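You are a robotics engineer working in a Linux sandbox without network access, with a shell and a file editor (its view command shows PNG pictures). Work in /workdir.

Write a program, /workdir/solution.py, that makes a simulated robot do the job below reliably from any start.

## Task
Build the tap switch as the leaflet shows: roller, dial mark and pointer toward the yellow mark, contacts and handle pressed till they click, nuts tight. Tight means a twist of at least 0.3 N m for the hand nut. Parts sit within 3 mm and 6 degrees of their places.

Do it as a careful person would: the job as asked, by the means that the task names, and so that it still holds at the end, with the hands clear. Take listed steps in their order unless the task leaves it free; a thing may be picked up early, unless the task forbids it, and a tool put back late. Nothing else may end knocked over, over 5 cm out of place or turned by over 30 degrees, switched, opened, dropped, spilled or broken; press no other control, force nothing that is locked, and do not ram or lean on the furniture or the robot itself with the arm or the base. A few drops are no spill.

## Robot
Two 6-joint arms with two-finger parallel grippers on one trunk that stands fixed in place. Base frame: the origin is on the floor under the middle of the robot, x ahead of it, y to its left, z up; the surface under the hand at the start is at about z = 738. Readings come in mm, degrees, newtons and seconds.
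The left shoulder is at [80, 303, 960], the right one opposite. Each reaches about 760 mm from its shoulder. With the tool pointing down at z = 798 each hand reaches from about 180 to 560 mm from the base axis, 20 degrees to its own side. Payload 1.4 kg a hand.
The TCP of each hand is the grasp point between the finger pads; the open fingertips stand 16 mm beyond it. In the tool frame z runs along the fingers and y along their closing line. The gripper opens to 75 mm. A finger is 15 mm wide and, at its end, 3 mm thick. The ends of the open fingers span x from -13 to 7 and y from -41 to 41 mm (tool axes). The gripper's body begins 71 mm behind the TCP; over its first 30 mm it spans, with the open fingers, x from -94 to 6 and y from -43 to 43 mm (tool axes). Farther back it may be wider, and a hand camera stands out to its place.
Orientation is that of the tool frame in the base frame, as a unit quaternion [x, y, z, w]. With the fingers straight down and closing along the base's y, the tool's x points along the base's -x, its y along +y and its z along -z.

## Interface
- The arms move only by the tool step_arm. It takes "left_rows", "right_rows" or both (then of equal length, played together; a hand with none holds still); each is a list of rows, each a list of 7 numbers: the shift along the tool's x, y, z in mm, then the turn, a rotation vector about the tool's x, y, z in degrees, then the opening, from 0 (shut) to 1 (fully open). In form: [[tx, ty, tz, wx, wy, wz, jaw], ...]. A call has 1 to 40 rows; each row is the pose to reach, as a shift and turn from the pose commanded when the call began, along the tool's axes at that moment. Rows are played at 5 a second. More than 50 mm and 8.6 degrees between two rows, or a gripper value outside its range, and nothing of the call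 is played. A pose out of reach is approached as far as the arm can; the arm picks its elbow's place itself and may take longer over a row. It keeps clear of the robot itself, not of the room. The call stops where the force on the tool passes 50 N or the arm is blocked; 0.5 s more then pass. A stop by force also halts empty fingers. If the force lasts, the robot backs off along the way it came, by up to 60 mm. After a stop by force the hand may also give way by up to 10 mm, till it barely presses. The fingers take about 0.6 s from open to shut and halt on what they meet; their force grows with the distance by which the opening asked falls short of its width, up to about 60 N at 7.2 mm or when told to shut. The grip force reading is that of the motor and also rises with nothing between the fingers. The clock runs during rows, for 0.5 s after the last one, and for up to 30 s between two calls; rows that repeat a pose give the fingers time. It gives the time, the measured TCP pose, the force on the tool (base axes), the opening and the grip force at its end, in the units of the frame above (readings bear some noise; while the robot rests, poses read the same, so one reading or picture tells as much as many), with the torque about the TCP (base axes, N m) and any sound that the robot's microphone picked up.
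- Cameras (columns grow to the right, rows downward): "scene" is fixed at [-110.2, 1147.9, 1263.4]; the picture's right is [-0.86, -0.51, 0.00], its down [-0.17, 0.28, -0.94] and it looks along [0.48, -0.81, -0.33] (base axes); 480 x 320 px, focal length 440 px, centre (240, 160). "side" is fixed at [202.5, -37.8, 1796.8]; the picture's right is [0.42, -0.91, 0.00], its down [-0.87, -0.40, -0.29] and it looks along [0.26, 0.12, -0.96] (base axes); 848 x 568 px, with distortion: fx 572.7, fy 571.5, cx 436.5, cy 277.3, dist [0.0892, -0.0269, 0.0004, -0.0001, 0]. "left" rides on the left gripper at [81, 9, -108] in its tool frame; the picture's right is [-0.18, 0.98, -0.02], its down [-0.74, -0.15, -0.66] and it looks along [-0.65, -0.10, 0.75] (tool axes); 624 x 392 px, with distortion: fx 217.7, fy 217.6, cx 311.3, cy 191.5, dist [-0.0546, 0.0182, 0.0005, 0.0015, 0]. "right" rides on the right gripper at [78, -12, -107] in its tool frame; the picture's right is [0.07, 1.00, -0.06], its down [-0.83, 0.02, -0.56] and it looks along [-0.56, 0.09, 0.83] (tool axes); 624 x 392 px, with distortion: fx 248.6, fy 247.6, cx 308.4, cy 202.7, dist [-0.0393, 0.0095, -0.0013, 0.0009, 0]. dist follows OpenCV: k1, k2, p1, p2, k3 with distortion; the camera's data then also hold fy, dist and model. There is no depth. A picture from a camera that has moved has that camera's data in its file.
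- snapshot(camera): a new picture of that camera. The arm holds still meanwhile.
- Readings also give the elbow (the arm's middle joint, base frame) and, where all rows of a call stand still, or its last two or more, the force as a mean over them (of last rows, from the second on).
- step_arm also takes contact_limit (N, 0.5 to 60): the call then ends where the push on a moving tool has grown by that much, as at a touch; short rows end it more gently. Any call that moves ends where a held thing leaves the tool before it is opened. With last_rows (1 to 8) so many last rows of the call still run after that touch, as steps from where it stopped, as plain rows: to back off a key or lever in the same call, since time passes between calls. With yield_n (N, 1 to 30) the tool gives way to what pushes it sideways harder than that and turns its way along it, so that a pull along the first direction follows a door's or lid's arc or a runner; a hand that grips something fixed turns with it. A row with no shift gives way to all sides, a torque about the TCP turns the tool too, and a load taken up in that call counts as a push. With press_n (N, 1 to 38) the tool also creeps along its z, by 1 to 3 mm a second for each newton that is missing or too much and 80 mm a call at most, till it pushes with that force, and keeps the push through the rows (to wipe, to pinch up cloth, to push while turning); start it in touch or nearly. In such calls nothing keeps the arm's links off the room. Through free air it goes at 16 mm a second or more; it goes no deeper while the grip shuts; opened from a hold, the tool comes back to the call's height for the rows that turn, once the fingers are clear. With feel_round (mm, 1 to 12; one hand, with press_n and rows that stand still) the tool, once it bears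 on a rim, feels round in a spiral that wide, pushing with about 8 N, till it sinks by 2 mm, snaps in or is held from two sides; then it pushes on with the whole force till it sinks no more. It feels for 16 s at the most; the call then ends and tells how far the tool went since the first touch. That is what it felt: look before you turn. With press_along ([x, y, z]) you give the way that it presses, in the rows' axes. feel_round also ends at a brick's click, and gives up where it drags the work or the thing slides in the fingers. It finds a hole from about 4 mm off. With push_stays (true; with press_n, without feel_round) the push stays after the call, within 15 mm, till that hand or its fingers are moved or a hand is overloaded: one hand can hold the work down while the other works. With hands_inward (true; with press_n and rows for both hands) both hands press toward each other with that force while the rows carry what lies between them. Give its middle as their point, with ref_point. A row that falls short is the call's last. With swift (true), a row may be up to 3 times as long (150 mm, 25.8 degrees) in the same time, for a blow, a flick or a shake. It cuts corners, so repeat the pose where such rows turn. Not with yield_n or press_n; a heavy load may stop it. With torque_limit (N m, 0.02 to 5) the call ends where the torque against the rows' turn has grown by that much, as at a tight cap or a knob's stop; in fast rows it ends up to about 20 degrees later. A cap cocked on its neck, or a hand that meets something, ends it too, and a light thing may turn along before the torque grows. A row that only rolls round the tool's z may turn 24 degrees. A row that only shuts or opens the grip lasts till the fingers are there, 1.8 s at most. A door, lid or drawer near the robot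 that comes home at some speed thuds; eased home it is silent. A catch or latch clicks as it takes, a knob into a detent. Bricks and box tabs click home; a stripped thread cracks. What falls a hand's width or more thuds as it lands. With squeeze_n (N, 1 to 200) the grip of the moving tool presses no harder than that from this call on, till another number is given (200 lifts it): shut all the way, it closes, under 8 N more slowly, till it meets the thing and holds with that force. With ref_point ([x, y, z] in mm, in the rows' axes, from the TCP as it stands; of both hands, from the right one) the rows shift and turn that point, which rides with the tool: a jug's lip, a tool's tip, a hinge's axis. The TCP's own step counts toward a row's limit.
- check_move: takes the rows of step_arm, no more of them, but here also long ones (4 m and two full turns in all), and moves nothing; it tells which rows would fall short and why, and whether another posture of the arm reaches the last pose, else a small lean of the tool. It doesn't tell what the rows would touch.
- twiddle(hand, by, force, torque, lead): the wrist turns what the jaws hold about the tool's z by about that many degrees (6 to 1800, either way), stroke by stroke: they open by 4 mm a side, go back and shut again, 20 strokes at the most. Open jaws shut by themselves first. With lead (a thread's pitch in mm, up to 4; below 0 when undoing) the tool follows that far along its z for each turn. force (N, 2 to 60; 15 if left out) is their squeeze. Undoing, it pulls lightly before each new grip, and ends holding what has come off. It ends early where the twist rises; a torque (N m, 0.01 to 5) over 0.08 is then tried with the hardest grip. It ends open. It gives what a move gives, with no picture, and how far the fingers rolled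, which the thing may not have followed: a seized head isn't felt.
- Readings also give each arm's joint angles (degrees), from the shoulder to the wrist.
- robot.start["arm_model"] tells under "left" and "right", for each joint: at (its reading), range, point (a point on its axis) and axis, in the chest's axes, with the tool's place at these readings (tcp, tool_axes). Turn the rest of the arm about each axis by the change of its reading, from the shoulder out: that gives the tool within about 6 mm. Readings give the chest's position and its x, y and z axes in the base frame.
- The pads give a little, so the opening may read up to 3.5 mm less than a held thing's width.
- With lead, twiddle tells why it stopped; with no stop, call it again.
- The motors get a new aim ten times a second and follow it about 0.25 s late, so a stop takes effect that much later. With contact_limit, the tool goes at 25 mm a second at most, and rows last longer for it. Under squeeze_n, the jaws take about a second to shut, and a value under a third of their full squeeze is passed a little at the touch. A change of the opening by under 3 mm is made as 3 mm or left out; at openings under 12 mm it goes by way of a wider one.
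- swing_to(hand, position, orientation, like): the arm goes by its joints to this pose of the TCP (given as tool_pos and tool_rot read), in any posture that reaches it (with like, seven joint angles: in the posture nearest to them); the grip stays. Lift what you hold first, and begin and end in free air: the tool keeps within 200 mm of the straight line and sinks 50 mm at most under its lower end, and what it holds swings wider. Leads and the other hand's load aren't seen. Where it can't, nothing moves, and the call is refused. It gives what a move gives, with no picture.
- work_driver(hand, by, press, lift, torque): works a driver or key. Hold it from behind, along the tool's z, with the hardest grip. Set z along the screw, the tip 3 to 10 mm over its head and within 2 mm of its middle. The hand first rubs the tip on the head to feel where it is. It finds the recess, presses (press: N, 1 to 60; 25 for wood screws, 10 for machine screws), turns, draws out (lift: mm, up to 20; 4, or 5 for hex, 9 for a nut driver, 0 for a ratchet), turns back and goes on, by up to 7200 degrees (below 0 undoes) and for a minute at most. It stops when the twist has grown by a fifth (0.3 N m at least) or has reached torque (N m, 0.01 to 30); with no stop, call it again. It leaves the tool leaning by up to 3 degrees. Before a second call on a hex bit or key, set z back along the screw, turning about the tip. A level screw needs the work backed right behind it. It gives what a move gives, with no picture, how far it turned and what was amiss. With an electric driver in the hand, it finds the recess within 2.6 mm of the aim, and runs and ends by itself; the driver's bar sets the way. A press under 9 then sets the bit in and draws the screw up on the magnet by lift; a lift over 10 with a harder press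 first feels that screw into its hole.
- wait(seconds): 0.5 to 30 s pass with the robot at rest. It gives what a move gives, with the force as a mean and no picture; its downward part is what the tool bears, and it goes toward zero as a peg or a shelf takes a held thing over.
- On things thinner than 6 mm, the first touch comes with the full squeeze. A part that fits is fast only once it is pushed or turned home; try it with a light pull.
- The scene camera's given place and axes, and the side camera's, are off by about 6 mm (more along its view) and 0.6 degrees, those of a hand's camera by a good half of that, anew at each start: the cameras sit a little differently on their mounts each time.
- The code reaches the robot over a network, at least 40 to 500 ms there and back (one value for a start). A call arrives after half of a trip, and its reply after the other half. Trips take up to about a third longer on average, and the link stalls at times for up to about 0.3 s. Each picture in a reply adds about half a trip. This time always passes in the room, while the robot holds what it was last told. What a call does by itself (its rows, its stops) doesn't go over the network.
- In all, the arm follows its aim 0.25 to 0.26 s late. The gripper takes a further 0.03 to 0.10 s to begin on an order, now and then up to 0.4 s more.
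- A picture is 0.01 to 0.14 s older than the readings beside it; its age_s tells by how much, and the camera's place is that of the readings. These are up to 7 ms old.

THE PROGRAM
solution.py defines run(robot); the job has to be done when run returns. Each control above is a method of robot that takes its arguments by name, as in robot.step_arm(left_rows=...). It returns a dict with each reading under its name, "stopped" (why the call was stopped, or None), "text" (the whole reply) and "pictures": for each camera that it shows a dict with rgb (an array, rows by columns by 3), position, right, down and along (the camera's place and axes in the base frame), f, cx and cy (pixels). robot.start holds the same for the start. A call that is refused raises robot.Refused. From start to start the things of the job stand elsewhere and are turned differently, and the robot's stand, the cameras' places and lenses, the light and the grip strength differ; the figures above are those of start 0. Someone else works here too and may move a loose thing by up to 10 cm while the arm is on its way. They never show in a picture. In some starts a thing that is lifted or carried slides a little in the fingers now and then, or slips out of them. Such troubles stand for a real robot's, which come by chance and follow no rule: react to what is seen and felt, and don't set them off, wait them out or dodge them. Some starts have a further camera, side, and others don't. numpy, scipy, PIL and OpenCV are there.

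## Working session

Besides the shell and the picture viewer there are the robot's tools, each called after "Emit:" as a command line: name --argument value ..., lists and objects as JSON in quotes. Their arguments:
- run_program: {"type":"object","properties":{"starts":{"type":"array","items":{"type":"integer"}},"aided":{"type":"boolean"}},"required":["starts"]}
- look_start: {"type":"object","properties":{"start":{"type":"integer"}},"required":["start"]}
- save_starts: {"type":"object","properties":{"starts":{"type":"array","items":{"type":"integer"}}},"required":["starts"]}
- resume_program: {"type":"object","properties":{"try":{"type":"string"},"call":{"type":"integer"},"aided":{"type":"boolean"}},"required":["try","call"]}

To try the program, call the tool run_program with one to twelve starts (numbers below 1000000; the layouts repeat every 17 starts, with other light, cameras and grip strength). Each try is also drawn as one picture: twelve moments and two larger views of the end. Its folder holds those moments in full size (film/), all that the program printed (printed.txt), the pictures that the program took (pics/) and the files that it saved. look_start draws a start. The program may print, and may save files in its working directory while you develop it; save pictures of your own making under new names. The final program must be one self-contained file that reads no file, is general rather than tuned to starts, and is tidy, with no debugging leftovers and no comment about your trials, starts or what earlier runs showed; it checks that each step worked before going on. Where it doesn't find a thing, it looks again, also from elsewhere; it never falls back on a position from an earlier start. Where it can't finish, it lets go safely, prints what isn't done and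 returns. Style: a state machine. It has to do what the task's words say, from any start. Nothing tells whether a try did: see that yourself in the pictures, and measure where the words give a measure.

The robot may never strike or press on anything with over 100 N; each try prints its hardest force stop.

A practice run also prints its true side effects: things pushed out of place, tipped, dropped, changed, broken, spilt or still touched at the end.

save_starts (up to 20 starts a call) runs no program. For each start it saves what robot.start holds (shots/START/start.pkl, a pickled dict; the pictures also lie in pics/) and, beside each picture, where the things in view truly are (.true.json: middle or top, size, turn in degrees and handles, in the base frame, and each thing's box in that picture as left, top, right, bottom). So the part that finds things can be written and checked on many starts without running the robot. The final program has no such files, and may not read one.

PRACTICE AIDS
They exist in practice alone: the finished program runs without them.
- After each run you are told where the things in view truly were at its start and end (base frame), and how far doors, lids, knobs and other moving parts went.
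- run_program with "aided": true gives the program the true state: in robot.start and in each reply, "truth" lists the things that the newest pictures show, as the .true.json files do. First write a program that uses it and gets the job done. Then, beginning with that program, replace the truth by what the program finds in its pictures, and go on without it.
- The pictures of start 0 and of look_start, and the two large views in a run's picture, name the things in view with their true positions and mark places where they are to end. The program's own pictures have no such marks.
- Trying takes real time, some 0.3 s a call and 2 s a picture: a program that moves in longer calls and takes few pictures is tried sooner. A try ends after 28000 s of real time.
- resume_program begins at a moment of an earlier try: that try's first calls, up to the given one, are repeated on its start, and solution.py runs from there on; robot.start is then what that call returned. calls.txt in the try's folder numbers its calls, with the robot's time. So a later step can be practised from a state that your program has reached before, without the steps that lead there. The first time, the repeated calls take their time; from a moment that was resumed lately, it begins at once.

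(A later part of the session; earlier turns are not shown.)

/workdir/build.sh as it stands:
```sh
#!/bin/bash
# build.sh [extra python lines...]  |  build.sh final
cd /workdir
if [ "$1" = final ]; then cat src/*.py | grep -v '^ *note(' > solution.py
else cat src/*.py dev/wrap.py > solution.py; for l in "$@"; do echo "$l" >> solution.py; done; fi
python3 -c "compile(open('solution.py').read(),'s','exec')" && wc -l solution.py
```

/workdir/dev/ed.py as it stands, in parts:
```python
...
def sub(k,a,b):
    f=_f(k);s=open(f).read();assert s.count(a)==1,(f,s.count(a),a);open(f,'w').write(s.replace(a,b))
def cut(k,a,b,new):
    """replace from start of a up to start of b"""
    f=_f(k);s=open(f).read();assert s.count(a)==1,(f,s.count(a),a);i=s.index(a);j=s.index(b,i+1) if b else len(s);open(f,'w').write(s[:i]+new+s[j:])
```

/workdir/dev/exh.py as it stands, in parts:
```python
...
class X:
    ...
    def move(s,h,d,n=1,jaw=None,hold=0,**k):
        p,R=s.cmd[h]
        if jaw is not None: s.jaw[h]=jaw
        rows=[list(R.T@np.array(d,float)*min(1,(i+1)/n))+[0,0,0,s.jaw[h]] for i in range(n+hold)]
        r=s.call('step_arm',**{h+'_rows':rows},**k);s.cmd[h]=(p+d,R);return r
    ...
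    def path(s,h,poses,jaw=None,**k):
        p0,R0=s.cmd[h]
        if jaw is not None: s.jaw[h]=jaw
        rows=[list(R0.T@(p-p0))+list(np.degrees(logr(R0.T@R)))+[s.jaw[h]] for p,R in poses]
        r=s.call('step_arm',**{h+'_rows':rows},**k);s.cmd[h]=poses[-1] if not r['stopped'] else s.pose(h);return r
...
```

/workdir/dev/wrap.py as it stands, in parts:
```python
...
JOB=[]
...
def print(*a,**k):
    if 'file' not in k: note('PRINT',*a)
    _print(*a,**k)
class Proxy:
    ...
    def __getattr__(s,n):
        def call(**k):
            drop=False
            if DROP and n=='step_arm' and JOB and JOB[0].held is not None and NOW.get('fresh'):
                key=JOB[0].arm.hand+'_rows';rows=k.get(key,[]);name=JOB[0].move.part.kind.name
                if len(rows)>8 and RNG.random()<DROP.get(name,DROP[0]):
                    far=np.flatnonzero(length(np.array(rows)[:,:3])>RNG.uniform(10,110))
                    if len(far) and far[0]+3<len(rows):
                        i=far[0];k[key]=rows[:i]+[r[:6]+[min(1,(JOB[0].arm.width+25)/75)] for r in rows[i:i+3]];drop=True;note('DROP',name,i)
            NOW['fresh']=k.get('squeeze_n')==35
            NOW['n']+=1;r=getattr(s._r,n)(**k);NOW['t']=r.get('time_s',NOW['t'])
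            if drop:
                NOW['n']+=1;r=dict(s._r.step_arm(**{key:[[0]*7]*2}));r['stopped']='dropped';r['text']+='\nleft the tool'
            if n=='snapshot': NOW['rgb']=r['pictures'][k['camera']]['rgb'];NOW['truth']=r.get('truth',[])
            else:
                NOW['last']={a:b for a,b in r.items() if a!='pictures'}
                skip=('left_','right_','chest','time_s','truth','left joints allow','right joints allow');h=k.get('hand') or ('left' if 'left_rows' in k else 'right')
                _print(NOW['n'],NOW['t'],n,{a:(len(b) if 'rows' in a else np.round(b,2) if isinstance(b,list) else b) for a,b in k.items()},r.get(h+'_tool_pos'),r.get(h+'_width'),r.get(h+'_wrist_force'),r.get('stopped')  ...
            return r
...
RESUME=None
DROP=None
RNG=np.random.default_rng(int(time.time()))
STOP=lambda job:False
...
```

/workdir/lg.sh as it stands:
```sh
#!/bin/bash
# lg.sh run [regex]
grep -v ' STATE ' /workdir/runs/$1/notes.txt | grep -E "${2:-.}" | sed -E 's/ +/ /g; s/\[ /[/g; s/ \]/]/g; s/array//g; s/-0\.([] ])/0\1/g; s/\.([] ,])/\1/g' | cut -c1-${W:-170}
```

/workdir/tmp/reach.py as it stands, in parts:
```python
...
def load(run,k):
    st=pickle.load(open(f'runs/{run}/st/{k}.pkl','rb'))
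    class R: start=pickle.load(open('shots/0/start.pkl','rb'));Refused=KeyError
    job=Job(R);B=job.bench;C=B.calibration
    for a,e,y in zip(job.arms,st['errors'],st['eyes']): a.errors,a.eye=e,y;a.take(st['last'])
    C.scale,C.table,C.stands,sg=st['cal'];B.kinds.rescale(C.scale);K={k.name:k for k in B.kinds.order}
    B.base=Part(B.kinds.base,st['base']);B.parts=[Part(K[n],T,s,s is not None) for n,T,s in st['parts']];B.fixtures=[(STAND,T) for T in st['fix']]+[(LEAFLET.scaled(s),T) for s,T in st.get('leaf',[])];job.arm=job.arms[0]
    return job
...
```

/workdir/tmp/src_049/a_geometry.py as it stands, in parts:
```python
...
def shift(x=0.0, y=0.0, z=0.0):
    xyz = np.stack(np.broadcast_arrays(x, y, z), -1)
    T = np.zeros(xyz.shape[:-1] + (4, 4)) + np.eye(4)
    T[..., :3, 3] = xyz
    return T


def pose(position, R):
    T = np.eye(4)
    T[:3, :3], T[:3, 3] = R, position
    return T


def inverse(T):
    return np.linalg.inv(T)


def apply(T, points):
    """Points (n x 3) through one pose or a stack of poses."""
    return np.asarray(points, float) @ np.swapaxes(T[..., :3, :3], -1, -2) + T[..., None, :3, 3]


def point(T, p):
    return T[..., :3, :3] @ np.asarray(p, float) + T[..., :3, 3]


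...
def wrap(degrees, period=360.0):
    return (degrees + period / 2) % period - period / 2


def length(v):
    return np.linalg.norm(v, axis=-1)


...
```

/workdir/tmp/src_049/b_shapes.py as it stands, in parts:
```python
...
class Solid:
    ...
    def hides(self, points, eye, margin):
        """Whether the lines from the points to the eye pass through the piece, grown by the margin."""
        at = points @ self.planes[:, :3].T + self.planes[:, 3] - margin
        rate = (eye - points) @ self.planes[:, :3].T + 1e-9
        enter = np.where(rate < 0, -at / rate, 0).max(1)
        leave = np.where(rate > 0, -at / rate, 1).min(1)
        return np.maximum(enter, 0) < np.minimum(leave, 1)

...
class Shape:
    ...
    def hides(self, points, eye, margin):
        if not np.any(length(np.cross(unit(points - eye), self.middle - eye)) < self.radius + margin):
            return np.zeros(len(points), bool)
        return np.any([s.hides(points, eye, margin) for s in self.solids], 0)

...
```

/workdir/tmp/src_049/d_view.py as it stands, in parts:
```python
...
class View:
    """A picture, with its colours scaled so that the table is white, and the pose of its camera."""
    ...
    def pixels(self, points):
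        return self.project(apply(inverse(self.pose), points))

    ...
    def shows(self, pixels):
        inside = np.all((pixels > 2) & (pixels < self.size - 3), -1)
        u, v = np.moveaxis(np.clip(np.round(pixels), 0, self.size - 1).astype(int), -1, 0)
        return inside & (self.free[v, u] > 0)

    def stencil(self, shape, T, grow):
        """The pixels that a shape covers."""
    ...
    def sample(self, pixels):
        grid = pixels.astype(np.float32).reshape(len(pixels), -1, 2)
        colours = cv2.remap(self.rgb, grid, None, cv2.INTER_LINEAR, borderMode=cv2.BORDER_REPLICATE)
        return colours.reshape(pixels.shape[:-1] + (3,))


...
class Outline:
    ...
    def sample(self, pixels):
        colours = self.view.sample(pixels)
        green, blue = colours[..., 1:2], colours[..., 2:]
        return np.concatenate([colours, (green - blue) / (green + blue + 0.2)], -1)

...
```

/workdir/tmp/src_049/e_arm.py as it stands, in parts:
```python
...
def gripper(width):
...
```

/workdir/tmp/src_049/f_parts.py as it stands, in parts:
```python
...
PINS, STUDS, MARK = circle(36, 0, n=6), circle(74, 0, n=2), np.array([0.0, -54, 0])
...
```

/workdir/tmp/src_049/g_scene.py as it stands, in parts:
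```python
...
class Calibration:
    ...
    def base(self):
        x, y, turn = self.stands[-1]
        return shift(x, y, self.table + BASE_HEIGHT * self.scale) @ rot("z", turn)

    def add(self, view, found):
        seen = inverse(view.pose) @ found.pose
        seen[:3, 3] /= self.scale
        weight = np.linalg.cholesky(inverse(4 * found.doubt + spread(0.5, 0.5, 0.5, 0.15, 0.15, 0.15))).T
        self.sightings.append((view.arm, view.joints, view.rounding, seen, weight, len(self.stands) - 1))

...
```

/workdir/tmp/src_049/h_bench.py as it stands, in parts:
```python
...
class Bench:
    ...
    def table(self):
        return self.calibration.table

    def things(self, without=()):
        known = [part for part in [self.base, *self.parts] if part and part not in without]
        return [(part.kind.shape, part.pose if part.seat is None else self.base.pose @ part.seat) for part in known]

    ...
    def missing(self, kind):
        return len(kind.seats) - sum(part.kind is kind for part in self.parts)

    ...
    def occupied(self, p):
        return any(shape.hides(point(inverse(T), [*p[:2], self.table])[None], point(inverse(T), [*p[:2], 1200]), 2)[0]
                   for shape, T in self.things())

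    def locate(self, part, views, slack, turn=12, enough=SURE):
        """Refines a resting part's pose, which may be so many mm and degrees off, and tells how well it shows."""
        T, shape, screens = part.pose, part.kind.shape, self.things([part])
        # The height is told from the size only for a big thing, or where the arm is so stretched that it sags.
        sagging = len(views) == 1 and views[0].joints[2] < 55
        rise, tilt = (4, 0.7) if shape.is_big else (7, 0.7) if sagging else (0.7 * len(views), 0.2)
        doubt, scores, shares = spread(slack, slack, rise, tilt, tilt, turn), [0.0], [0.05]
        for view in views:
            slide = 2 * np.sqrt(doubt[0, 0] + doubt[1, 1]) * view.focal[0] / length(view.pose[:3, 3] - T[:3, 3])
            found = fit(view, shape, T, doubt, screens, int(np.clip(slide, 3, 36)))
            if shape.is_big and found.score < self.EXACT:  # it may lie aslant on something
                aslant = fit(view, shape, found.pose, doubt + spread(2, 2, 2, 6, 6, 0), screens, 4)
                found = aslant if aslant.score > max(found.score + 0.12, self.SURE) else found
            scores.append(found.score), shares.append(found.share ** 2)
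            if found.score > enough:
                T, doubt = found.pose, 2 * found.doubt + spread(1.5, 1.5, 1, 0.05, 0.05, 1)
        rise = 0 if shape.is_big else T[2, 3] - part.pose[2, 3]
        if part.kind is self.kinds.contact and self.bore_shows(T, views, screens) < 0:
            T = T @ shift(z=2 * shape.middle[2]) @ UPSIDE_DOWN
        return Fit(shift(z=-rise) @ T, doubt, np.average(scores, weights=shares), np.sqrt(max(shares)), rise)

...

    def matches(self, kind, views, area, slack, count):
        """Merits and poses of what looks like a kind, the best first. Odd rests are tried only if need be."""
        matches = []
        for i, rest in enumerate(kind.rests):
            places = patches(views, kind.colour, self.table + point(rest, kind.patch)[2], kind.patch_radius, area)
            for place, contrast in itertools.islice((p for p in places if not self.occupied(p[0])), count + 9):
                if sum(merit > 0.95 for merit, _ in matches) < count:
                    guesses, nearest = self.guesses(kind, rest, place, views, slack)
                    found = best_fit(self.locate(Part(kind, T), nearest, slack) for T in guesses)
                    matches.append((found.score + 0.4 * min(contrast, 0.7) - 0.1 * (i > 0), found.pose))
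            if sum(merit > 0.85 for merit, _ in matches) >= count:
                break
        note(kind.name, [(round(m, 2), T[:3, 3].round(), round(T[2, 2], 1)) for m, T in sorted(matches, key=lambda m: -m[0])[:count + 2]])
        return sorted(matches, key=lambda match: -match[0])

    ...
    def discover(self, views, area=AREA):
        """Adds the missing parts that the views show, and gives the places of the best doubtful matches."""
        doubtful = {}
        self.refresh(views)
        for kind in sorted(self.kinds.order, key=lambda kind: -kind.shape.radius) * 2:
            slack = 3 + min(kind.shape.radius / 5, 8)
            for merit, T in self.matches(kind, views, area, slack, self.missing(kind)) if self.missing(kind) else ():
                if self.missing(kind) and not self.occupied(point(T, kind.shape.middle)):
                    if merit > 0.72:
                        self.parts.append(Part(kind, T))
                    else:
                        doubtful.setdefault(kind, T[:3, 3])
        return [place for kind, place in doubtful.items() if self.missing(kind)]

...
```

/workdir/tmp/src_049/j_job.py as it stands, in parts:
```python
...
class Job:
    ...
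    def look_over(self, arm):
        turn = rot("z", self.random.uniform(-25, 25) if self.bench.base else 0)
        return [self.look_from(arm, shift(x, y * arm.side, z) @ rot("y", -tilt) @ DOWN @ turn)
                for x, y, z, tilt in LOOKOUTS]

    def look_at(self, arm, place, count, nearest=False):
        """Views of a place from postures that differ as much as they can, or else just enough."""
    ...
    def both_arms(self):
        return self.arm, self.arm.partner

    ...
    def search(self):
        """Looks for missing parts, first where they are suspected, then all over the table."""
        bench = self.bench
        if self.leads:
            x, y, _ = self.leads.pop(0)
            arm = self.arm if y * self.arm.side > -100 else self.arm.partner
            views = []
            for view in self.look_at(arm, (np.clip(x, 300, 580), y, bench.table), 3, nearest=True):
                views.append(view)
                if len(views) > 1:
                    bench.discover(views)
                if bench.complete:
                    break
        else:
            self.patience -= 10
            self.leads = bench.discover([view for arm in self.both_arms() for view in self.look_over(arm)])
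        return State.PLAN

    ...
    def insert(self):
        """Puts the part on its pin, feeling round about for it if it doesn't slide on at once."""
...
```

```bash
cd /workdir && grep -n "discover(\|occupied\|AREA\|\.matches(" src/*.py | cut -c1-150; cat tmp/leaf.py | head -30; cat > tmp/brown.py <<'E'
import sys;sys.path.insert(0,'tmp')
from reach import *
import os
def view_of(run,k):
    d=pickle.load(open(f'runs/{run}/lk/{k}.pkl','rb'));v=View.__new__(View);v.__dict__.update(d)
    v.rgb=(cv2.imread(f'runs/{run}/lk/{k}.png')[:,:,::-1]/d['white']).astype(np.float32);v.free=np.ones(v.rgb.shape[:2],np.uint8);v.free=1-v.stencil(gripper(round(v.width)),v.tool,2);return v
if __name__=='__main__':
  np.set_printoptions(precision=2)
  for run in sorted(glob.glob('runs/04[79]_*')):
    run=run[5:]
    for f in sorted(glob.glob(f'runs/{run}/ov/*.pkl')):
        d=pickle.load(open(f,'rb'))
        if 'seated rotor' in d['text']:
            v=view_of(run,d['k']);T=d['items'][0][1];s=d['scale']
            def col(P):
                px=v.pixels(apply(T,np.array(P,float)*s));return np.median(v.sample(px[v.shows(px)]),0)
            print(run,col([(x,y,0) for x in range(-80,81,20) for y in (-58,58)]),col(PINS+(0,0,20)),col([(0,0,40),(0,-21,26),(0,-10,29)]));break
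E
python3 tmp/brown.py
```

```text
src/h_bench.py:41:    AREA = np.array([(190, 800), (-580, 580)])
src/h_bench.py:85:    def occupied(self, p):
src/h_bench.py:165:            for place, contrast in itertools.islice((p for p in places if not self.occupied(p[0])), count + 9):
src/h_bench.py:185:    def discover(self, views, area=AREA):
src/h_bench.py:191:            for merit, T in self.matches(kind, views, area, slack, self.missing(kind)) if self.missing(kind) else ():
src/h_bench.py:192:                if self.missing(kind) and not self.occupied(point(T, kind.shape.middle)):
src/h_bench.py:204:        places = [place for place, _ in patches(views, kind.colour, top, kind.patch_radius, self.AREA)]
src/j_job.py:234:        self.leads = bench.discover(views + closer)
src/j_job.py:247:        self.leads = bench.discover(views)
src/j_job.py:308:                    bench.discover(views)
src/j_job.py:313:            self.leads = bench.discover([view for arm in self.both_arms() for view in self.look_over(arm)])
import sys;sys.path.insert(0,'tmp')
from reach import *
def views_of(run,upto=None):
    k=min(int(f.split('/')[-1][:-4]) for f in glob.glob(f'runs/{run}/st/*.pkl'));job=load(run,k);out=[]
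    A=dict(zip(HANDS,job.arms))
    for n in sorted(int(f.split('/')[-1][:-4]) for f in glob.glob(f'runs/{run}/lk/*.pkl')):
        if n>(upto or k): break
        d=pickle.load(open(f'runs/{run}/lk/{n}.pkl','rb'));v=View.__new__(View);v.__dict__.update(d)
        if d['width']<60: continue
        v.rgb=cv2.imread(f'runs/{run}/lk/{n}.png')[:,:,::-1].astype(np.float32)/np.float32(d['white']);v.arm=A[d['hand']]
        v.free=np.ones(v.rgb.shape[:2],np.uint8)
        tool=v.arm.forward(v.joints,v.arm.errors)@v.rounding;v.pose=tool@v.arm.eye
        v.free=1-v.stencil(gripper(round(d['width'])),tool,2);out.append(v)
    return job,out
if __name__=='__main__':
    job,vs=views_of('036_start136')
    ims=[cv2.resize(np.clip(v.rgb*190,0,255).astype(np.uint8)[::-1,::-1,::-1],(312,196),interpolation=cv2.INTER_AREA) for v in vs]
    for i,im in enumerate(ims): cv2.putText(im,str(i),(5,20),0,.7,(0,0,255),2)
    ims+=[ims[0]*0]*(-len(ims)%5)
    cv2.imwrite('tmp/a.png',np.vstack([np.hstack(ims[i:i+5]) for i in range(0,len(ims),5)]))
047_start214 [0.42 0.32 0.29] [0.96 0.8  0.34] [0.73 0.31 0.32]
047_start215 [0.45 0.32 0.26] [1.08 1.02 0.54] [0.69 0.28 0.31]
047_start216 [0.58 0.41 0.33] [1.25 1.29 1.05] [0.59 0.28 0.21]
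047_start217 [0.51 0.38 0.29] [1.26 1.21 0.6 ] [0.48 0.33 0.28]
047_start218 [0.63 0.45 0.44] [1.24 1.27 0.81] [0.56 0.32 0.34]
047_start219 [0.52 0.39 0.34] [1.22 0.98 0.55] [0.74 0.26 0.18]
047_start220 [0.61 0.46 0.43] [1.57 1.28 0.56] [0.47 0.22 0.22]
047_start223 [0.62 0.47 0.38] [1.03 0.93 0.45] [0.39 0.21 0.16]
047_start224 [0.54 0.35 0.36] [1.47 1.21 0.7 ] [0.66 0.29 0.33]
047_start226 [0.53 0.39 0.38] [1.45 1.34 0.81] [0.52 0.43 0.37]
049_start239 [0.46 0.38 0.34] [1.14 1.02 0.62] [0.36 0.14 0.11]
049_start241 [0.43 0.34 0.3 ] [1.23 1.09 0.53] [0.6  0.28 0.31]
049_start242 [0.56 0.38 0.37] [1.15 1.03 0.59] [0.46 0.27 0.29]
049_start243 [0.49 0.37 0.34] [1.36 1.08 0.57] [0.65 0.3  0.3 ]
```

```bash
cd /workdir && cat > tmp/e.py <<'E'
import sys;sys.path.insert(0,'dev')
from ed import *
cut('h','    def occupied(self, p):','    def locate(self','''    def occupied(self, p, level):
        low, high = (*p[:2], self.table + level + 3), (*p[:2], 1200)
        return any(shape.hides(point(inverse(T), low)[None], point(inverse(T), high), 2)[0]
                   for shape, T in self.things())

''')
sub('h','''    def matches(self, kind, views, area, slack, count):
        """Merits and poses of what looks like a kind, the best first. Odd rests are tried only if need be."""
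        matches = []
        for i, rest in enumerate(kind.rests):
''','''    def matches(self, kind, views, level):
        """Merits and poses of what looks like a kind, the best first. Odd rests are tried only if need be."""
        matches, count, slack = [], self.missing(kind), 3 + min(kind.shape.radius / 5, 8)
        area = self.base.pose[:2, 3:] + (-110, 110) if level else self.AREA
        for i, rest in enumerate(shift(z=level) @ kind.rests):
''')
sub('h','if not self.occupied(p[0])), count + 9)','if not self.occupied(p[0], level)), count + 9)')
sub('h','''    def discover(self, views, area=AREA):
        """Adds the missing parts that the views show, and gives the places of the best doubtful matches."""
''','''    def discover(self, views, level=0.0):
        """Adds the missing parts that the views show on the table, or so far above it. Gives the doubtful places."""
''')
sub('h','''            slack = 3 + min(kind.shape.radius / 5, 8)
            for merit, T in self.matches(kind, views, area, slack, self.missing(kind)) if self.missing(kind) else ():
                if self.missing(kind) and not self.occupied(point(T, kind.shape.middle)):
''','''            for merit, T in self.matches(kind, views, level) if self.missing(kind) else ():
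                if self.missing(kind) and not self.occupied(point(T, kind.shape.middle), level):
''')
sub('j','''        """Looks for missing parts, first where they are suspected, then all over the table."""''','''        """Looks for missing parts, first where they are suspected, then all over the table and on the base."""''')
sub('j','''            self.leads = bench.discover([view for arm in self.both_arms() for view in self.look_over(arm)])
''','''            self.leads = bench.discover([view for arm in self.both_arms() for view in self.look_over(arm)])
            if not bench.complete:
                top = bench.base.pose[:3, 3]
                bench.discover(list(self.look_at(self.arm, top, 4)), top[2] - bench.table)
''')
E
cat dev/ed.py; grep -c "level" src/h_bench.py; python3 tmp/e.py; sed -n 83,92p src/h_bench.py; ls runs/049_start239/st | sort -n | tr '\n' ' '; W=200 ./lg.sh 049_start239 'DROP' | tail -3
```

```text
import glob
def _f(k): return [f for f in sorted(glob.glob('/workdir/src/*.py')) if f.split('/')[-1].startswith(k)][0] if len(k)==1 else '/workdir/'+k
def sub(k,a,b):
    f=_f(k);s=open(f).read();assert s.count(a)==1,(f,s.count(a),a);open(f,'w').write(s.replace(a,b))
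def cut(k,a,b,new):
    """replace from start of a up to start of b"""
    f=_f(k);s=open(f).read();assert s.count(a)==1,(f,s.count(a),a);i=s.index(a);j=s.index(b,i+1) if b else len(s);open(f,'w').write(s[:i]+new+s[j:])
1
        return not any(map(self.missing, self.kinds.order))

    def occupied(self, p, level):
        low, high = (*p[:2], self.table + level + 3), (*p[:2], 1200)
        return any(shape.hides(point(inverse(T), low)[None], point(inverse(T), high), 2)[0]
                   for shape, T in self.things())

    def locate(self, part, views, slack, turn=12, enough=SURE):
        """Refines a resting part's pose, which may be so many mm and degrees off, and tells how well it shows."""
        T, shape, screens = part.pose, part.kind.shape, self.things([part])
51.pkl 61.pkl 72.pkl 82.pkl 178.pkl 261.pkl 273.pkl 288.pkl 298.pkl 302.pkl 312.pkl 322.pkl 326.pkl 336.pkl 340.pkl 350.pkl 354.pkl 364.pkl 376.pkl 390.pkl 400.pkl 413.pkl 429.pkl 440.pkl 444.pkl 454.pkl 464.pkl 468.pkl 478.pkl 488.pkl 492.pkl 502.pkl 513.pkl 527.pkl 537.pkl 549.pkl 553.pkl 565.pkl 569.pkl 580.pkl 591.pkl 609.pkl 617.pkl 625.pkl 635.pkl 649.pkl 664.pkl 675.pkl 679.pkl 693.pkl 703.pkl 709.pkl 735.pkl 742.pkl 753.pkl 763.pkl 767.pkl 786.pkl 788.pkl 794.pkl 820.pkl 826.pkl 851.pkl 857.pkl 882.pkl 888.pkl 913.pkl 919.pkl 944.pkl 949.pkl 958.pkl 983.pkl 989.pkl 1014.pkl 1020.pkl 1045.pkl 1051.pkl 1076.pkl 1080.pkl 1082.pkl 1088.pkl 1092.pkl 1101.pkl 1126.pkl 1133.pkl 1158.pkl 1164.pkl 1189.pkl 669 1257s DROP rotor 9
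697 1309s DROP spacer 11
757 1435s DROP spacer 3
```

```bash
cd /workdir && python3 - <<'E'
s=open('dev/wrap.py').read()
s=s.replace("far=np.flatnonzero(length(np.array(rows)[:,:3])>RNG.uniform(10,110))","d=length(np.array(rows)[:,:3]);far=np.flatnonzero(d>(RNG.uniform(10,110) if not LATE else d[-1]-RNG.uniform(40,90) if JOB[0].move.seat is not None else 1e9))")
s=s.replace("DROP=None\n","DROP=LATE=None\n")
open('dev/wrap.py','w').write(s)
E
./build.sh "RESUME=('049_start239',794)" "STOP=lambda job: len(job.bench.fitted())>8 or NOW['n']>950"
```

```text
2075 solution.py
```

Emit:
resume_program --try "049_start239" --call 794

```text
start 239: the program ran to its end; ended at 1605 s after 55 calls; force stops 0; side effects: the hand isn't clear of ts base; picture: runs/051_start239/film.png
truly, at the start (base frame, mm): tap switch base middle [540.0, -12.0, 793.0], turned -91.0 degrees; rotor middle [528.0, 187.0, 780.0], turned 167.0 degrees; spacer middle [382.0, 35.0, 769.0], turned -157.0 degrees; spacer middle [605.0, 271.0, 769.0], turned 79.0 degrees; dial plate middle [652.0, -269.0, 766.0], turned -84.0 degrees; fixed contact middle [613.0, 102.0, 755.0], turned 141.0 degrees; fixed contact middle [317.0, 227.0, 755.0], turned 0.0 degrees; fixed contact middle [431.0, 171.0, 755.0], turned -30.0 degrees; fixed contact middle [693.0, 97.0, 755.0], turned 146.0 degrees; fixed contact middle [547.0, 125.0, 755.0], turned -4.0 degrees; fixed contact middle [484.0, 240.0, 755.0], turned 3.0 degrees; hand nut middle [553.0, -248.0, 757.0], turned 156.0 degrees; hand nut middle [422.0, -99.0, 757.0], turned 15.0 degrees; pointer handle middle [381.0, -22.0, 760.0], turned -166.0 degrees
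truly, at the end (base frame, mm): tap switch base middle [326.0, 9.0, 793.0], turned 1.0 degrees; rotor middle [326.0, -3.0, 807.0], turned 4.0 degrees; spacer middle [398.0, 9.0, 795.0], turned -37.0 degrees; spacer middle [254.0, 8.0, 795.0], turned -20.0 degrees; dial plate middle [652.0, -269.0, 766.0], turned -84.0 degrees; fixed contact middle [344.0, -21.0, 786.0], turned 122.0 degrees; fixed contact middle [291.0, 9.0, 786.0], turned -125.0 degrees; fixed contact middle [308.0, 39.0, 786.0], turned 49.0 degrees; fixed contact middle [361.0, 9.0, 786.0], turned 72.0 degrees; fixed contact middle [343.0, 39.0, 786.0], turned -132.0 degrees; fixed contact middle [309.0, -22.0, 786.0], turned 160.0 degrees; hand nut middle [553.0, -248.0, 757.0], turned 156.0 degrees; hand nut middle [370.0, -149.0, 757.0], turned 19.0 degrees; pointer handle middle [270.0, -146.0, 760.0], turned 1.0 degrees; leaflet middle [829.0, 69.0, 875.0], turned -87.0 degrees
```

```bash
cd /workdir && W=200 ./lg.sh 051_start239 | grep -v lower | cut -c1-170 | head -30
```

```text
824 1549s spacer [(0.45, ([755, 232, 747]), 1.0), (0.45, ([739, 261, 758]), -0.0), (0.44, ([797, -56, 747]), 1.0)]
824 1549s spacer [(0.45, ([755, 232, 747]), 1.0), (0.45, ([739, 261, 758]), -0.0), (0.44, ([797, -56, 747]), 1.0)]
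832 1572s spacer [(1.07, ([253, 68, 774]), 1.0)]
835 1582s left spacer Move 0.1 81.8 90.1 [252.3 66.6 773.9] [-0.8 -1.2 0 0.1 0 2.1] [ov1]
836 1585s down [-0.4 0.3 -0.1 0 0 0.1]
837 1587s gripped 20.2 21.3 [-1 0.3 -0.6 0.2 0.1 0.1]
839 1590s in hand 88.8 88.8 64.8 [-0.3 0 0.7 0 -1.2 -0.1] 20.2 [ov2]
839 1590s base 83.0 46.1 [-0.4 -0.6 -1 0.2 0 -0.1] [ov3]
846 1602s tried 0 [0.8 -0.4 0.5 0.1 -0.1 0.1]
849 1605s cling spacer 25.3 100.0 85.5 [ov4]
849 1605s seated spacer 95.0 71.2 [0.6 -0.6 0.4 0.3 0 0.3] [ov5]
849 1605s cpu 5.1 MB 173
```

```bash
cd /workdir && ./build.sh "DROP={0:0.35,'contact':0.2,'dial plate':0.5,'rotor':0.4,'handle':0.5}" "LATE=1"
```

```text
2075 solution.py
```

Emit:
run_program --starts '[244,245,246,247,248,249]' --aided true

```text
start 244: the program ran to its end; ended at 1975 s after 815 calls; force stops 0; side effects: none; picture: runs/052_start244/film.png
truly, at the start (base frame, mm): tap switch base middle [572.0, -121.0, 790.0], turned -9.0 degrees; rotor middle [513.0, -478.0, 778.0], turned -110.0 degrees; spacer middle [362.0, -11.0, 766.0], turned -115.0 degrees; spacer middle [369.0, -126.0, 766.0], turned -41.0 degrees; dial plate middle [660.0, -391.0, 761.0], turned -79.0 degrees; fixed contact middle [375.0, -174.0, 750.0], turned 29.0 degrees; fixed contact middle [498.0, 186.0, 750.0], turned 65.0 degrees; fixed contact middle [328.0, -494.0, 750.0], turned -3.0 degrees; fixed contact middle [449.0, 85.0, 750.0], turned -173.0 degrees; fixed contact middle [527.0, 277.0, 750.0], turned -66.0 degrees; fixed contact middle [527.0, 107.0, 750.0], turned -161.0 degrees; hand nut middle [393.0, -76.0, 753.0], turned -112.0 degrees; hand nut middle [447.0, -199.0, 753.0], turned -120.0 degrees; pointer handle middle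 [460.0, -353.0, 756.0], turned 177.0 degrees
truly, at the end (base frame, mm): tap switch base middle [329.0, -4.0, 790.0], turned -29.0 degrees; rotor middle [322.0, -15.0, 805.0], turned -27.0 degrees; spacer middle [262.0, 33.0, 793.0], turned 107.0 degrees; spacer middle [395.0, -41.0, 793.0], turned -140.0 degrees; dial plate middle [328.0, -3.0, 820.0], turned -29.0 degrees; fixed contact middle [297.0, -23.0, 783.0], turned -39.0 degrees; fixed contact middle [329.0, -40.0, 783.0], turned -50.0 degrees; fixed contact middle [360.0, 16.0, 783.0], turned -96.0 degrees; fixed contact middle [328.0, 33.0, 783.0], turned -89.0 degrees; fixed contact middle [361.0, -21.0, 783.0], turned -148.0 degrees; hand nut middle [395.0, -40.0, 833.0], turned 88.0 degrees; hand nut middle [262.0, 33.0, 833.0], turned -24.0 degrees; pointer handle middle [329.0, -2.0, 840.0], turned -28.0 degrees
INSERT: the right hand lost its hold
INSERT: the left hand lost its hold
INSERT: the left hand lost its hold
INSERT: the left hand lost its hold
INSERT: the left hand lost its hold

start 245: the program ran to its end; ended at 2714 s after 1292 calls; force stops 0; side effects: none; picture: runs/052_start245/film.png
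truly, at the start (base frame, mm): tap switch base middle [523.0, 70.0, 780.0], turned -93.0 degrees; rotor middle [297.0, -148.0, 768.0], turned 171.0 degrees; spacer middle [674.0, 47.0, 757.0], turned -128.0 degrees; spacer middle [628.0, 160.0, 757.0], turned 116.0 degrees; dial plate middle [591.0, -239.0, 753.0], turned -100.0 degrees; fixed contact middle [514.0, -131.0, 742.0], turned -102.0 degrees; fixed contact middle [493.0, 247.0, 742.0], turned -164.0 degrees; fixed contact middle [358.0, -319.0, 742.0], turned 76.0 degrees; fixed contact middle [611.0, -46.0, 742.0], turned 174.0 degrees; fixed contact middle [642.0, 379.0, 742.0], turned -122.0 degrees; fixed contact middle [412.0, -114.0, 742.0], turned 161.0 degrees; hand nut middle [538.0, 381.0, 744.0], turned -1.0 degrees; hand nut middle [332.0, -19.0, 744.0], turned 118.0 degrees; pointer handle middle [485.0, -297.0, 747.0], turned -9.0 degrees
truly, at the end (base frame, mm): tap switch base middle [321.0, 0.0, 780.0], turned 27.0 degrees; rotor middle [327.0, -11.0, 795.0], turned 26.0 degrees; spacer middle [387.0, 33.0, 783.0], turned 125.0 degrees; spacer middle [256.0, -32.0, 783.0], turned 85.0 degrees; dial plate middle [322.0, 0.0, 809.0], turned 27.0 degrees; fixed contact middle [291.0, 20.0, 773.0], turned 18.0 degrees; fixed contact middle [323.0, 36.0, 773.0], turned -97.0 degrees; fixed contact middle [319.0, -35.0, 773.0], turned -12.0 degrees; fixed contact middle [289.0, -16.0, 773.0], turned 27.0 degrees; fixed contact middle [351.0, -19.0, 773.0], turned -67.0 degrees; fixed contact middle [353.0, 16.0, 773.0], turned 91.0 degrees; hand nut middle [386.0, 33.0, 822.0], turned 15.0 degrees; hand nut middle [256.0, -33.0, 822.0], turned -148.0 degrees; pointer handle middle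 [320.0, 2.0, 828.0], turned 26.0 degrees
PICK_UP: the fingers missed the contact
INSERT: the left hand lost its hold
INSERT: the right hand lost its hold
INSERT: the right hand lost its hold
INSERT: the right hand lost its hold
INSERT: the right hand lost its hold
INSERT: the right hand lost its hold
INSERT: the handle doesn't go on
INSERT: the handle doesn't go on
INSERT: the left hand lost its hold
INSERT: the right hand lost its hold

start 246: the program ran to its end; ended at 4185 s after 1872 calls; force stops 0; side effects: none; picture: runs/052_start246/film.png
truly, at the start (base frame, mm): tap switch base middle [551.0, 75.0, 782.0], turned -74.0 degrees; rotor middle [443.0, 299.0, 771.0], turned 127.0 degrees; spacer middle [351.0, 31.0, 760.0], turned 36.0 degrees; spacer middle [508.0, 510.0, 760.0], turned -125.0 degrees; dial plate middle [604.0, -147.0, 757.0], turned -104.0 degrees; fixed contact middle [455.0, 467.0, 746.0], turned 36.0 degrees; fixed contact middle [461.0, -69.0, 746.0], turned 106.0 degrees; fixed contact middle [385.0, 174.0, 746.0], turned -174.0 degrees; fixed contact middle [439.0, 376.0, 746.0], turned -55.0 degrees; fixed contact middle [383.0, -204.0, 746.0], turned 93.0 degrees; fixed contact middle [596.0, 290.0, 746.0], turned 75.0 degrees; hand nut middle [466.0, 405.0, 748.0], turned 178.0 degrees; hand nut middle [511.0, 401.0, 748.0], turned -95.0 degrees; pointer handle middle [744.0, -101.0, 751.0], turned -152.0 degrees
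truly, at the end (base frame, mm): tap switch base middle [324.0, 2.0, 782.0], turned -147.0 degrees; rotor middle [317.0, 12.0, 796.0], turned -146.0 degrees; spacer middle [266.0, -35.0, 785.0], turned 165.0 degrees; spacer middle [381.0, 39.0, 785.0], turned 145.0 degrees; dial plate middle [323.0, 1.0, 809.0], turned -147.0 degrees; fixed contact middle [322.0, 35.0, 776.0], turned 36.0 degrees; fixed contact middle [325.0, -32.0, 776.0], turned -46.0 degrees; fixed contact middle [295.0, -16.0, 776.0], turned 12.0 degrees; fixed contact middle [352.0, 20.0, 776.0], turned 21.0 degrees; fixed contact middle [353.0, -14.0, 776.0], turned -76.0 degrees; fixed contact middle [294.0, 17.0, 776.0], turned -83.0 degrees; hand nut middle [266.0, -35.0, 821.0], turned 109.0 degrees; hand nut middle [382.0, 39.0, 821.0], turned -150.0 degrees; pointer handle middle [333.0, 76.0, 776.0], turned 14.0 degrees
INSERT: the left hand lost its hold
INSERT: the left hand lost its hold
INSERT: the right hand lost its hold
INSERT: the handle doesn't go on
INSERT: the handle doesn't go on
INSERT: the right hand lost its hold
INSERT: the handle doesn't go on
INSERT: the handle doesn't go on
INSERT: the handle doesn't go on
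INSERT: the right hand lost its hold
INSERT: the handle doesn't go on
INSERT: the handle doesn't go on
INSERT: the left hand lost its hold
Not done: 1 x handle not fitted.

start 247: the program ran to its end; ended at 1812 s after 847 calls; force stops 0; side effects: none; picture: runs/052_start247/film.png
truly, at the start (base frame, mm): tap switch base middle [506.0, -113.0, 776.0], turned -71.0 degrees; rotor middle [586.0, 245.0, 764.0], turned -88.0 degrees; spacer middle [556.0, 120.0, 753.0], turned -117.0 degrees; spacer middle [352.0, -152.0, 753.0], turned 92.0 degrees; dial plate middle [569.0, -343.0, 750.0], turned -102.0 degrees; fixed contact middle [338.0, 77.0, 739.0], turned -83.0 degrees; fixed contact middle [400.0, 43.0, 739.0], turned 133.0 degrees; fixed contact middle [478.0, 116.0, 739.0], turned -24.0 degrees; fixed contact middle [482.0, -393.0, 739.0], turned -163.0 degrees; fixed contact middle [439.0, 256.0, 739.0], turned 111.0 degrees; fixed contact middle [572.0, 171.0, 739.0], turned -138.0 degrees; hand nut middle [314.0, -45.0, 741.0], turned 59.0 degrees; hand nut middle [406.0, -356.0, 741.0], turned 64.0 degrees; pointer handle middle [621.0, -117.0, 744.0], turned 164.0 degrees; leaflet middle [769.0, -121.0, 855.0], turned -95.0 degrees
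truly, at the end (base frame, mm): tap switch base middle [337.0, 1.0, 776.0], turned -37.0 degrees; rotor middle [330.0, -9.0, 790.0], turned -37.0 degrees; spacer middle [395.0, -43.0, 779.0], turned -153.0 degrees; spacer middle [280.0, 45.0, 779.0], turned 113.0 degrees; dial plate middle [337.0, 0.0, 804.0], turned -38.0 degrees; fixed contact middle [333.0, -34.0, 770.0], turned -25.0 degrees; fixed contact middle [342.0, 35.0, 770.0], turned 72.0 degrees; fixed contact middle [305.0, -13.0, 770.0], turned -93.0 degrees; fixed contact middle [370.0, 14.0, 770.0], turned -27.0 degrees; fixed contact middle [310.0, 22.0, 770.0], turned 22.0 degrees; fixed contact middle [365.0, -20.0, 770.0], turned 42.0 degrees; hand nut middle [280.0, 44.0, 817.0], turned 137.0 degrees; hand nut middle [394.0, -43.0, 817.0], turned -5.0 degrees; pointer handle middle [339.0, 2.0, 823.0], turned -38.0 degrees
INSERT: the left hand lost its hold
INSERT: the left hand lost its hold
INSERT: the left hand lost its hold
INSERT: the left hand lost its hold
INSERT: the left hand lost its hold

start 248: the program ran to its end; ended at 1911 s after 975 calls; force stops 0; side effects: none; picture: runs/052_start248/film.png
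truly, at the start (base frame, mm): tap switch base middle [652.0, -41.0, 793.0], turned -103.0 degrees; rotor middle [582.0, 204.0, 779.0], turned 9.0 degrees; spacer middle [444.0, -332.0, 767.0], turned -2.0 degrees; spacer middle [491.0, 209.0, 767.0], turned -126.0 degrees; dial plate middle [702.0, -303.0, 762.0], turned -77.0 degrees; fixed contact middle [490.0, -106.0, 751.0], turned -25.0 degrees; fixed contact middle [435.0, -180.0, 751.0], turned 19.0 degrees; fixed contact middle [616.0, 162.0, 751.0], turned 113.0 degrees; fixed contact middle [719.0, 131.0, 751.0], turned -155.0 degrees; fixed contact middle [396.0, -391.0, 751.0], turned -94.0 degrees; fixed contact middle [540.0, 28.0, 751.0], turned 173.0 degrees; hand nut middle [463.0, 95.0, 753.0], turned -34.0 degrees; hand nut middle [479.0, 257.0, 753.0], turned -141.0 degrees; pointer handle middle [567.0, -341.0, 756.0], turned 65.0 degrees
truly, at the end (base frame, mm): tap switch base middle [330.0, 3.0, 793.0], turned 149.0 degrees; rotor middle [337.0, 14.0, 808.0], turned 148.0 degrees; spacer middle [398.0, -38.0, 796.0], turned -13.0 degrees; spacer middle [262.0, 43.0, 796.0], turned 7.0 degrees; dial plate middle [331.0, 3.0, 824.0], turned 149.0 degrees; fixed contact middle [296.0, -16.0, 785.0], turned -21.0 degrees; fixed contact middle [296.0, 23.0, 785.0], turned 149.0 degrees; fixed contact middle [364.0, 22.0, 785.0], turned 43.0 degrees; fixed contact middle [363.0, -17.0, 785.0], turned -27.0 degrees; fixed contact middle [329.0, -36.0, 785.0], turned -14.0 degrees; fixed contact middle [330.0, 42.0, 785.0], turned -17.0 degrees; hand nut middle [261.0, 44.0, 838.0], turned -56.0 degrees; hand nut middle [398.0, -38.0, 838.0], turned 164.0 degrees; pointer handle middle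 [329.0, 1.0, 844.0], turned 150.0 degrees
TOW: the right hand lost its hold
INSERT: the left hand lost its hold
PICK_UP: the fingers missed the contact
INSERT: the right hand lost its hold

start 249: the program ran to its end; ended at 1877 s after 780 calls; force stops 0; side effects: none; picture: runs/052_start249/film.png
truly, at the start (base frame, mm): tap switch base middle [404.0, -116.0, 781.0], turned -4.0 degrees; rotor middle [563.0, 29.0, 768.0], turned -110.0 degrees; spacer middle [407.0, 170.0, 756.0], turned 95.0 degrees; spacer middle [590.0, 115.0, 756.0], turned 161.0 degrees; dial plate middle [640.0, -328.0, 750.0], turned -89.0 degrees; fixed contact middle [384.0, -291.0, 740.0], turned 42.0 degrees; fixed contact middle [535.0, 202.0, 740.0], turned -23.0 degrees; fixed contact middle [390.0, 221.0, 740.0], turned -168.0 degrees; fixed contact middle [584.0, -107.0, 740.0], turned -17.0 degrees; fixed contact middle [380.0, -395.0, 740.0], turned 48.0 degrees; fixed contact middle [625.0, -28.0, 740.0], turned -151.0 degrees; hand nut middle [408.0, 99.0, 742.0], turned -44.0 degrees; hand nut middle [561.0, 76.0, 742.0], turned -157.0 degrees; pointer handle middle [526.0, -286.0, 745.0], turned 25.0 degrees
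truly, at the end (base frame, mm): tap switch base middle [304.0, -5.0, 781.0], turned -67.0 degrees; rotor middle [291.0, -11.0, 797.0], turned -66.0 degrees; spacer middle [271.0, 67.0, 784.0], turned 81.0 degrees; spacer middle [335.0, -79.0, 784.0], turned 159.0 degrees; dial plate middle [303.0, -6.0, 812.0], turned -66.0 degrees; fixed contact middle [342.0, -10.0, 774.0], turned -53.0 degrees; fixed contact middle [319.0, -41.0, 774.0], turned 73.0 degrees; fixed contact middle [288.0, 30.0, 774.0], turned -111.0 degrees; fixed contact middle [266.0, -1.0, 774.0], turned 7.0 degrees; fixed contact middle [327.0, 25.0, 774.0], turned 12.0 degrees; fixed contact middle [281.0, -36.0, 774.0], turned -20.0 degrees; hand nut middle [272.0, 67.0, 826.0], turned 164.0 degrees; hand nut middle [335.0, -78.0, 826.0], turned 29.0 degrees; pointer handle middle [306.0, -4.0, 833.0], turned -67.0 degrees
INSERT: the left hand lost its hold
INSERT: the left hand lost its hold
INSERT: the left hand lost its hold
```

```bash
cd /workdir && for s in 245 246; do W=200 ./lg.sh 052_start$s 'handle' | grep -v cling | cut -c1-150 | tail -n +2 | head -32; echo; done; python3 - <<'E'
import glob,pickle
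fs=sorted(glob.glob('runs/052_start244/lk/*.pkl'),key=lambda f:int(f.split('/')[-1][:-4]))
S=set()
for f in fs[-12:]:
    for t in pickle.load(open(f,'rb'))['truth']:
        if 'contact' in t['name']: S.add(tuple(round(x/5)*5 for x in t['centre']))
print(S)
E
```

```text
882 1740s right handle Move 0.3 86.2 100.0 [489.2 -303.6 733.9] [1.6 -0.6 0 0 0 -0.7] [ov112]
884 1744s DROP handle 11
894 1760s handle [(0.89, ([427, -106, 745]), 0.0), (0.51, ([415, -85, 734]), 1.0), (0.18, ([395, 71, 734]), 1.0)]
896 1766s right handle Nudge 4.6 55.9 100.0 [425.1 -106.1 744.8] [-1.7 -0.3 0 0 0 -0.3] [ov113]
902 1779s handle [(0.99, ([410, -110, 745]), 0.0), (0.71, ([403, -120, 734]), 1.0), (0.62, ([744, -100, 734]), 1.0)]
904 1784s right handle Move 2.8 83.4 100.0 [408.9 -110.2 744.8] [-1.5 -0.3 0 0 0 -0.5] [ov114]
914 1805s right handle Move 0.3 87.5 100.0 [324.8 -238.8 733.9] [2.9 -0.4 0 0 0 1.7] [ov117]
916 1810s DROP handle 13
926 1826s handle [(0.88, ([732, -111, 734]), 1.0), (0.8, ([394, -139, 734]), 1.0), (0.49, ([751, -5, 734]), 1.0)]
928 1836s inspected handle 18.1 [732.3 -110.9 733.9] [0 0 0 0 0 0]
932 1843s handle [(0.6, ([740, -102, 734]), 1.0), (0.58, ([735, -152, 734]), 1.0), (0.55, ([730, -102, 745]), 0.0)]
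932 1843s handle [(0.6, ([740, -102, 734]), 1.0), (0.58, ([735, -152, 734]), 1.0), (0.55, ([730, -102, 745]), 0.0)]
934 1849s handle [(0.68, ([733, -150, 734]), 1.0), (0.62, ([737, -96, 734]), 1.0), (0.55, ([734, -153, 745]), 0.0)]
934 1849s handle [(0.68, ([733, -150, 734]), 1.0), (0.62, ([737, -96, 734]), 1.0), (0.55, ([734, -153, 745]), 0.0)]
960 1896s handle [(0.97, ([395, -139, 734]), 1.0)]
963 1906s right handle Move 1.5 71.0 100.0 [394.3 -139.6 733.9] [-0.6 -0.3 0 0 0 0.1] [ov118]
974 1936s left handle Move 0.2 69.7 100.0 [318.6 218.7 733.9] [-1.8 -0.4 0 0 0 -0.1] [ov121]
1035 2076s PRINT INSERT: the handle doesn't go on
1045 2090s left handle Move 1.6 70.2 100.0 [321 219.4 733.9] [0.8 1.2 0 0 0 -0.2] [ov126]
1098 2224s PRINT INSERT: the handle doesn't go on
1108 2240s left handle Move 2.6 67.8 100.0 [321.7 220.7 733.9] [0.4 1.2 0 0 0 -0.2] [ov131]
1112 2246s DROP handle 8
1122 2263s handle [(0.99, ([344, 134, 745]), 0.0), (0.63, ([739, -115, 734]), 1.0), (0.55, ([755, -10, 734]), 1.0)]
1124 2272s left handle Nudge 112.1 77.4 100.0 [344.2 133.6 744.8] [0 -0.5 0 0 0 -1] [ov132]
1130 2286s handle [(0.95, ([311, 156, 745]), 0.0), (0.6, ([735, -117, 734]), 1.0), (0.59, ([317, 149, 734]), 1.0)]
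1132 2294s left handle Nudge 110.7 80.4 100.0 [311.6 156.7 744.8] [1 1.2 0 0 0 -1.3] [ov133]
1138 2308s handle [(0.97, ([297, 188, 745]), 0.0), (0.7, ([303, 179, 734]), 1.0), (0.19, ([445, -7, 734]), 1.0)]
1140 2314s left handle Nudge 4.7 79.4 100.0 [296.4 189.6 744.8] [-0.3 1.8 0 0 0 -0.3] [ov134]
1146 2329s handle [(0.97, ([284, 218, 745]), -0.0), (0.67, ([280, 201, 734]), 1.0), (0.16, ([443, -95, 734]), 1.0)]
1150 2346s right handle Nudge 7.3 78.5 100.0 [286 217.8 744.8] [2 0 0 0 0 0.5] [ov135]
1157 2369s handle [(0.98, ([312, 196, 745]), 0.0), (0.59, ([745, -130, 734]), 1.0), (0.58, ([757, -17, 734]), 1.0)]
1159 2377s left handle Nudge 110.2 85.6 100.0 [312 198.2 744.8] [-0.5 2 0 0 0 0.9] [ov136]

681 1275s right handle Nudge 7.1 85.1 100.0 [741.9 -100.4 740.7] [-2.2 -1.6 0 0.1 0.1 -0.8] [ov89]
687 1288s handle [(1.13, ([703, -167, 741]), 1.0)]
689 1292s right handle Nudge 6.5 86.4 100.0 [699.7 -168.9 740.7] [-3.6 -2.1 0 0 -0.1 0.7] [ov90]
695 1305s handle [(1.08, ([693, -232, 741]), 1.0), (0.54, ([243, -508, 741]), 1.0), (0.48, ([693, 79, 741]), 1.0)]
697 1311s right handle Move 1.7 85.4 100.0 [692.1 -234.1 740.7] [-1.2 -1.7 0 0 0.1 -0.1] [ov91]
707 1326s right handle Move 0.1 80.7 100.0 [355.7 -146.6 740.7] [-2.6 1.6 0 0 0 0.6] [ov94]
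709 1330s DROP handle 6
719 1345s handle [(0.91, ([434, -47, 751]), -0.0), (0.69, ([438, -31, 741]), 1.0), (0.55, ([702, 120, 741]), 1.0)]
721 1350s right handle Nudge 5.1 65.9 100.0 [432.6 -47.3 750.9] [-1.7 0 0 0 0 0.7] [ov95]
727 1362s handle [(0.88, ([504, -7, 751]), -0.0), (0.56, ([702, 71, 741]), 1.0), (0.56, ([509, 9, 741]), 1.0)]
731 1374s left handle Move 2.8 61.6 100.0 [504.1 -8.6 750.9] [-0.2 -1.7 0 0 0 -0.4] [ov96]
741 1394s left handle Move 0.2 64.0 100.0 [318.3 226.7 740.7] [0.3 -2.6 0 0 0 -0.4] [ov99]
795 1520s PRINT INSERT: the handle doesn't go on
805 1533s left handle Move 1.6 42.5 100.0 [316.1 227.9 740.7] [-1.6 1 0 0 0 -0.8] [ov104]
809 1542s handle [(0.9, ([317, 227, 741]), 1.0), (0.64, ([696, 116, 741]), 1.0), (0.56, ([795, 87, 741]), 1.0)]
811 1546s left handle Move 1.6 46.9 100.0 [316.2 228.9 740.7] [-1.1 1.5 0 0 0 0.8] [ov105]
823 1575s right handle Move 0.1 68.3 100.0 [360.7 -149.8 740.7] [-0.6 -0.7 0 0 0 -0.4] [ov108]
875 1702s PRINT INSERT: the handle doesn't go on
885 1717s right handle Move 1.6 70.7 100.0 [357.3 -150.7 740.7] [-2.4 -0.7 0 0 0 0] [ov113]
887 1721s DROP handle 14
897 1737s handle [(0.71, ([353, -88, 741]), 1.0), (0.48, ([338, -91, 751]), 0.0), (0.47, ([358, -100, 751]), 0.0)]
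897 1737s handle [(0.71, ([353, -88, 741]), 1.0), (0.48, ([338, -91, 751]), 0.0), (0.47, ([358, -100, 751]), 0.0)]
899 1743s handle [(0.75, ([353, -88, 741]), 1.0), (0.47, ([360, -100, 751]), 0.0), (0.45, ([356, -110, 751]), 0.0)]
903 1762s left handle Move 2.3 62.3 100.0 [351.3 -89.3 740.7] [-1.6 -1.1 0 -0.1 -0.3 -0.1] [ov114]
957 1888s PRINT INSERT: the handle doesn't go on
969 1915s right handle Move 3.1 47.1 100.0 [351.4 -88.2 740.7] [-0.2 0.8 0 0 0 0] [ov119]
980 1936s right handle Move 1.7 64.0 100.0 [449.9 -147.7 740.7] [1 1.1 0 0 0 -0.7] [ov122]
1030 2058s PRINT INSERT: the handle doesn't go on
1040 2073s right handle Move 2.6 66.6 100.0 [449.3 -146.9 740.7] [-0.7 1.1 0 0 0 0.3] [ov127]
1095 2199s PRINT INSERT: the handle doesn't go on
1105 2214s right handle Move 3.2 68.2 100.0 [450.8 -146.7 740.7] [1.3 -0.3 0 0 0 0.2] [ov132]
1107 2217s DROP handle 7

{(360, 15, 785), (330, -40, 785), (295, -20, 785), (295, -25, 785), (360, -20, 785), (325, 35, 785), (355, 20, 785), (360, 20, 785), (320, 35, 785), (330, 35, 785)}
```

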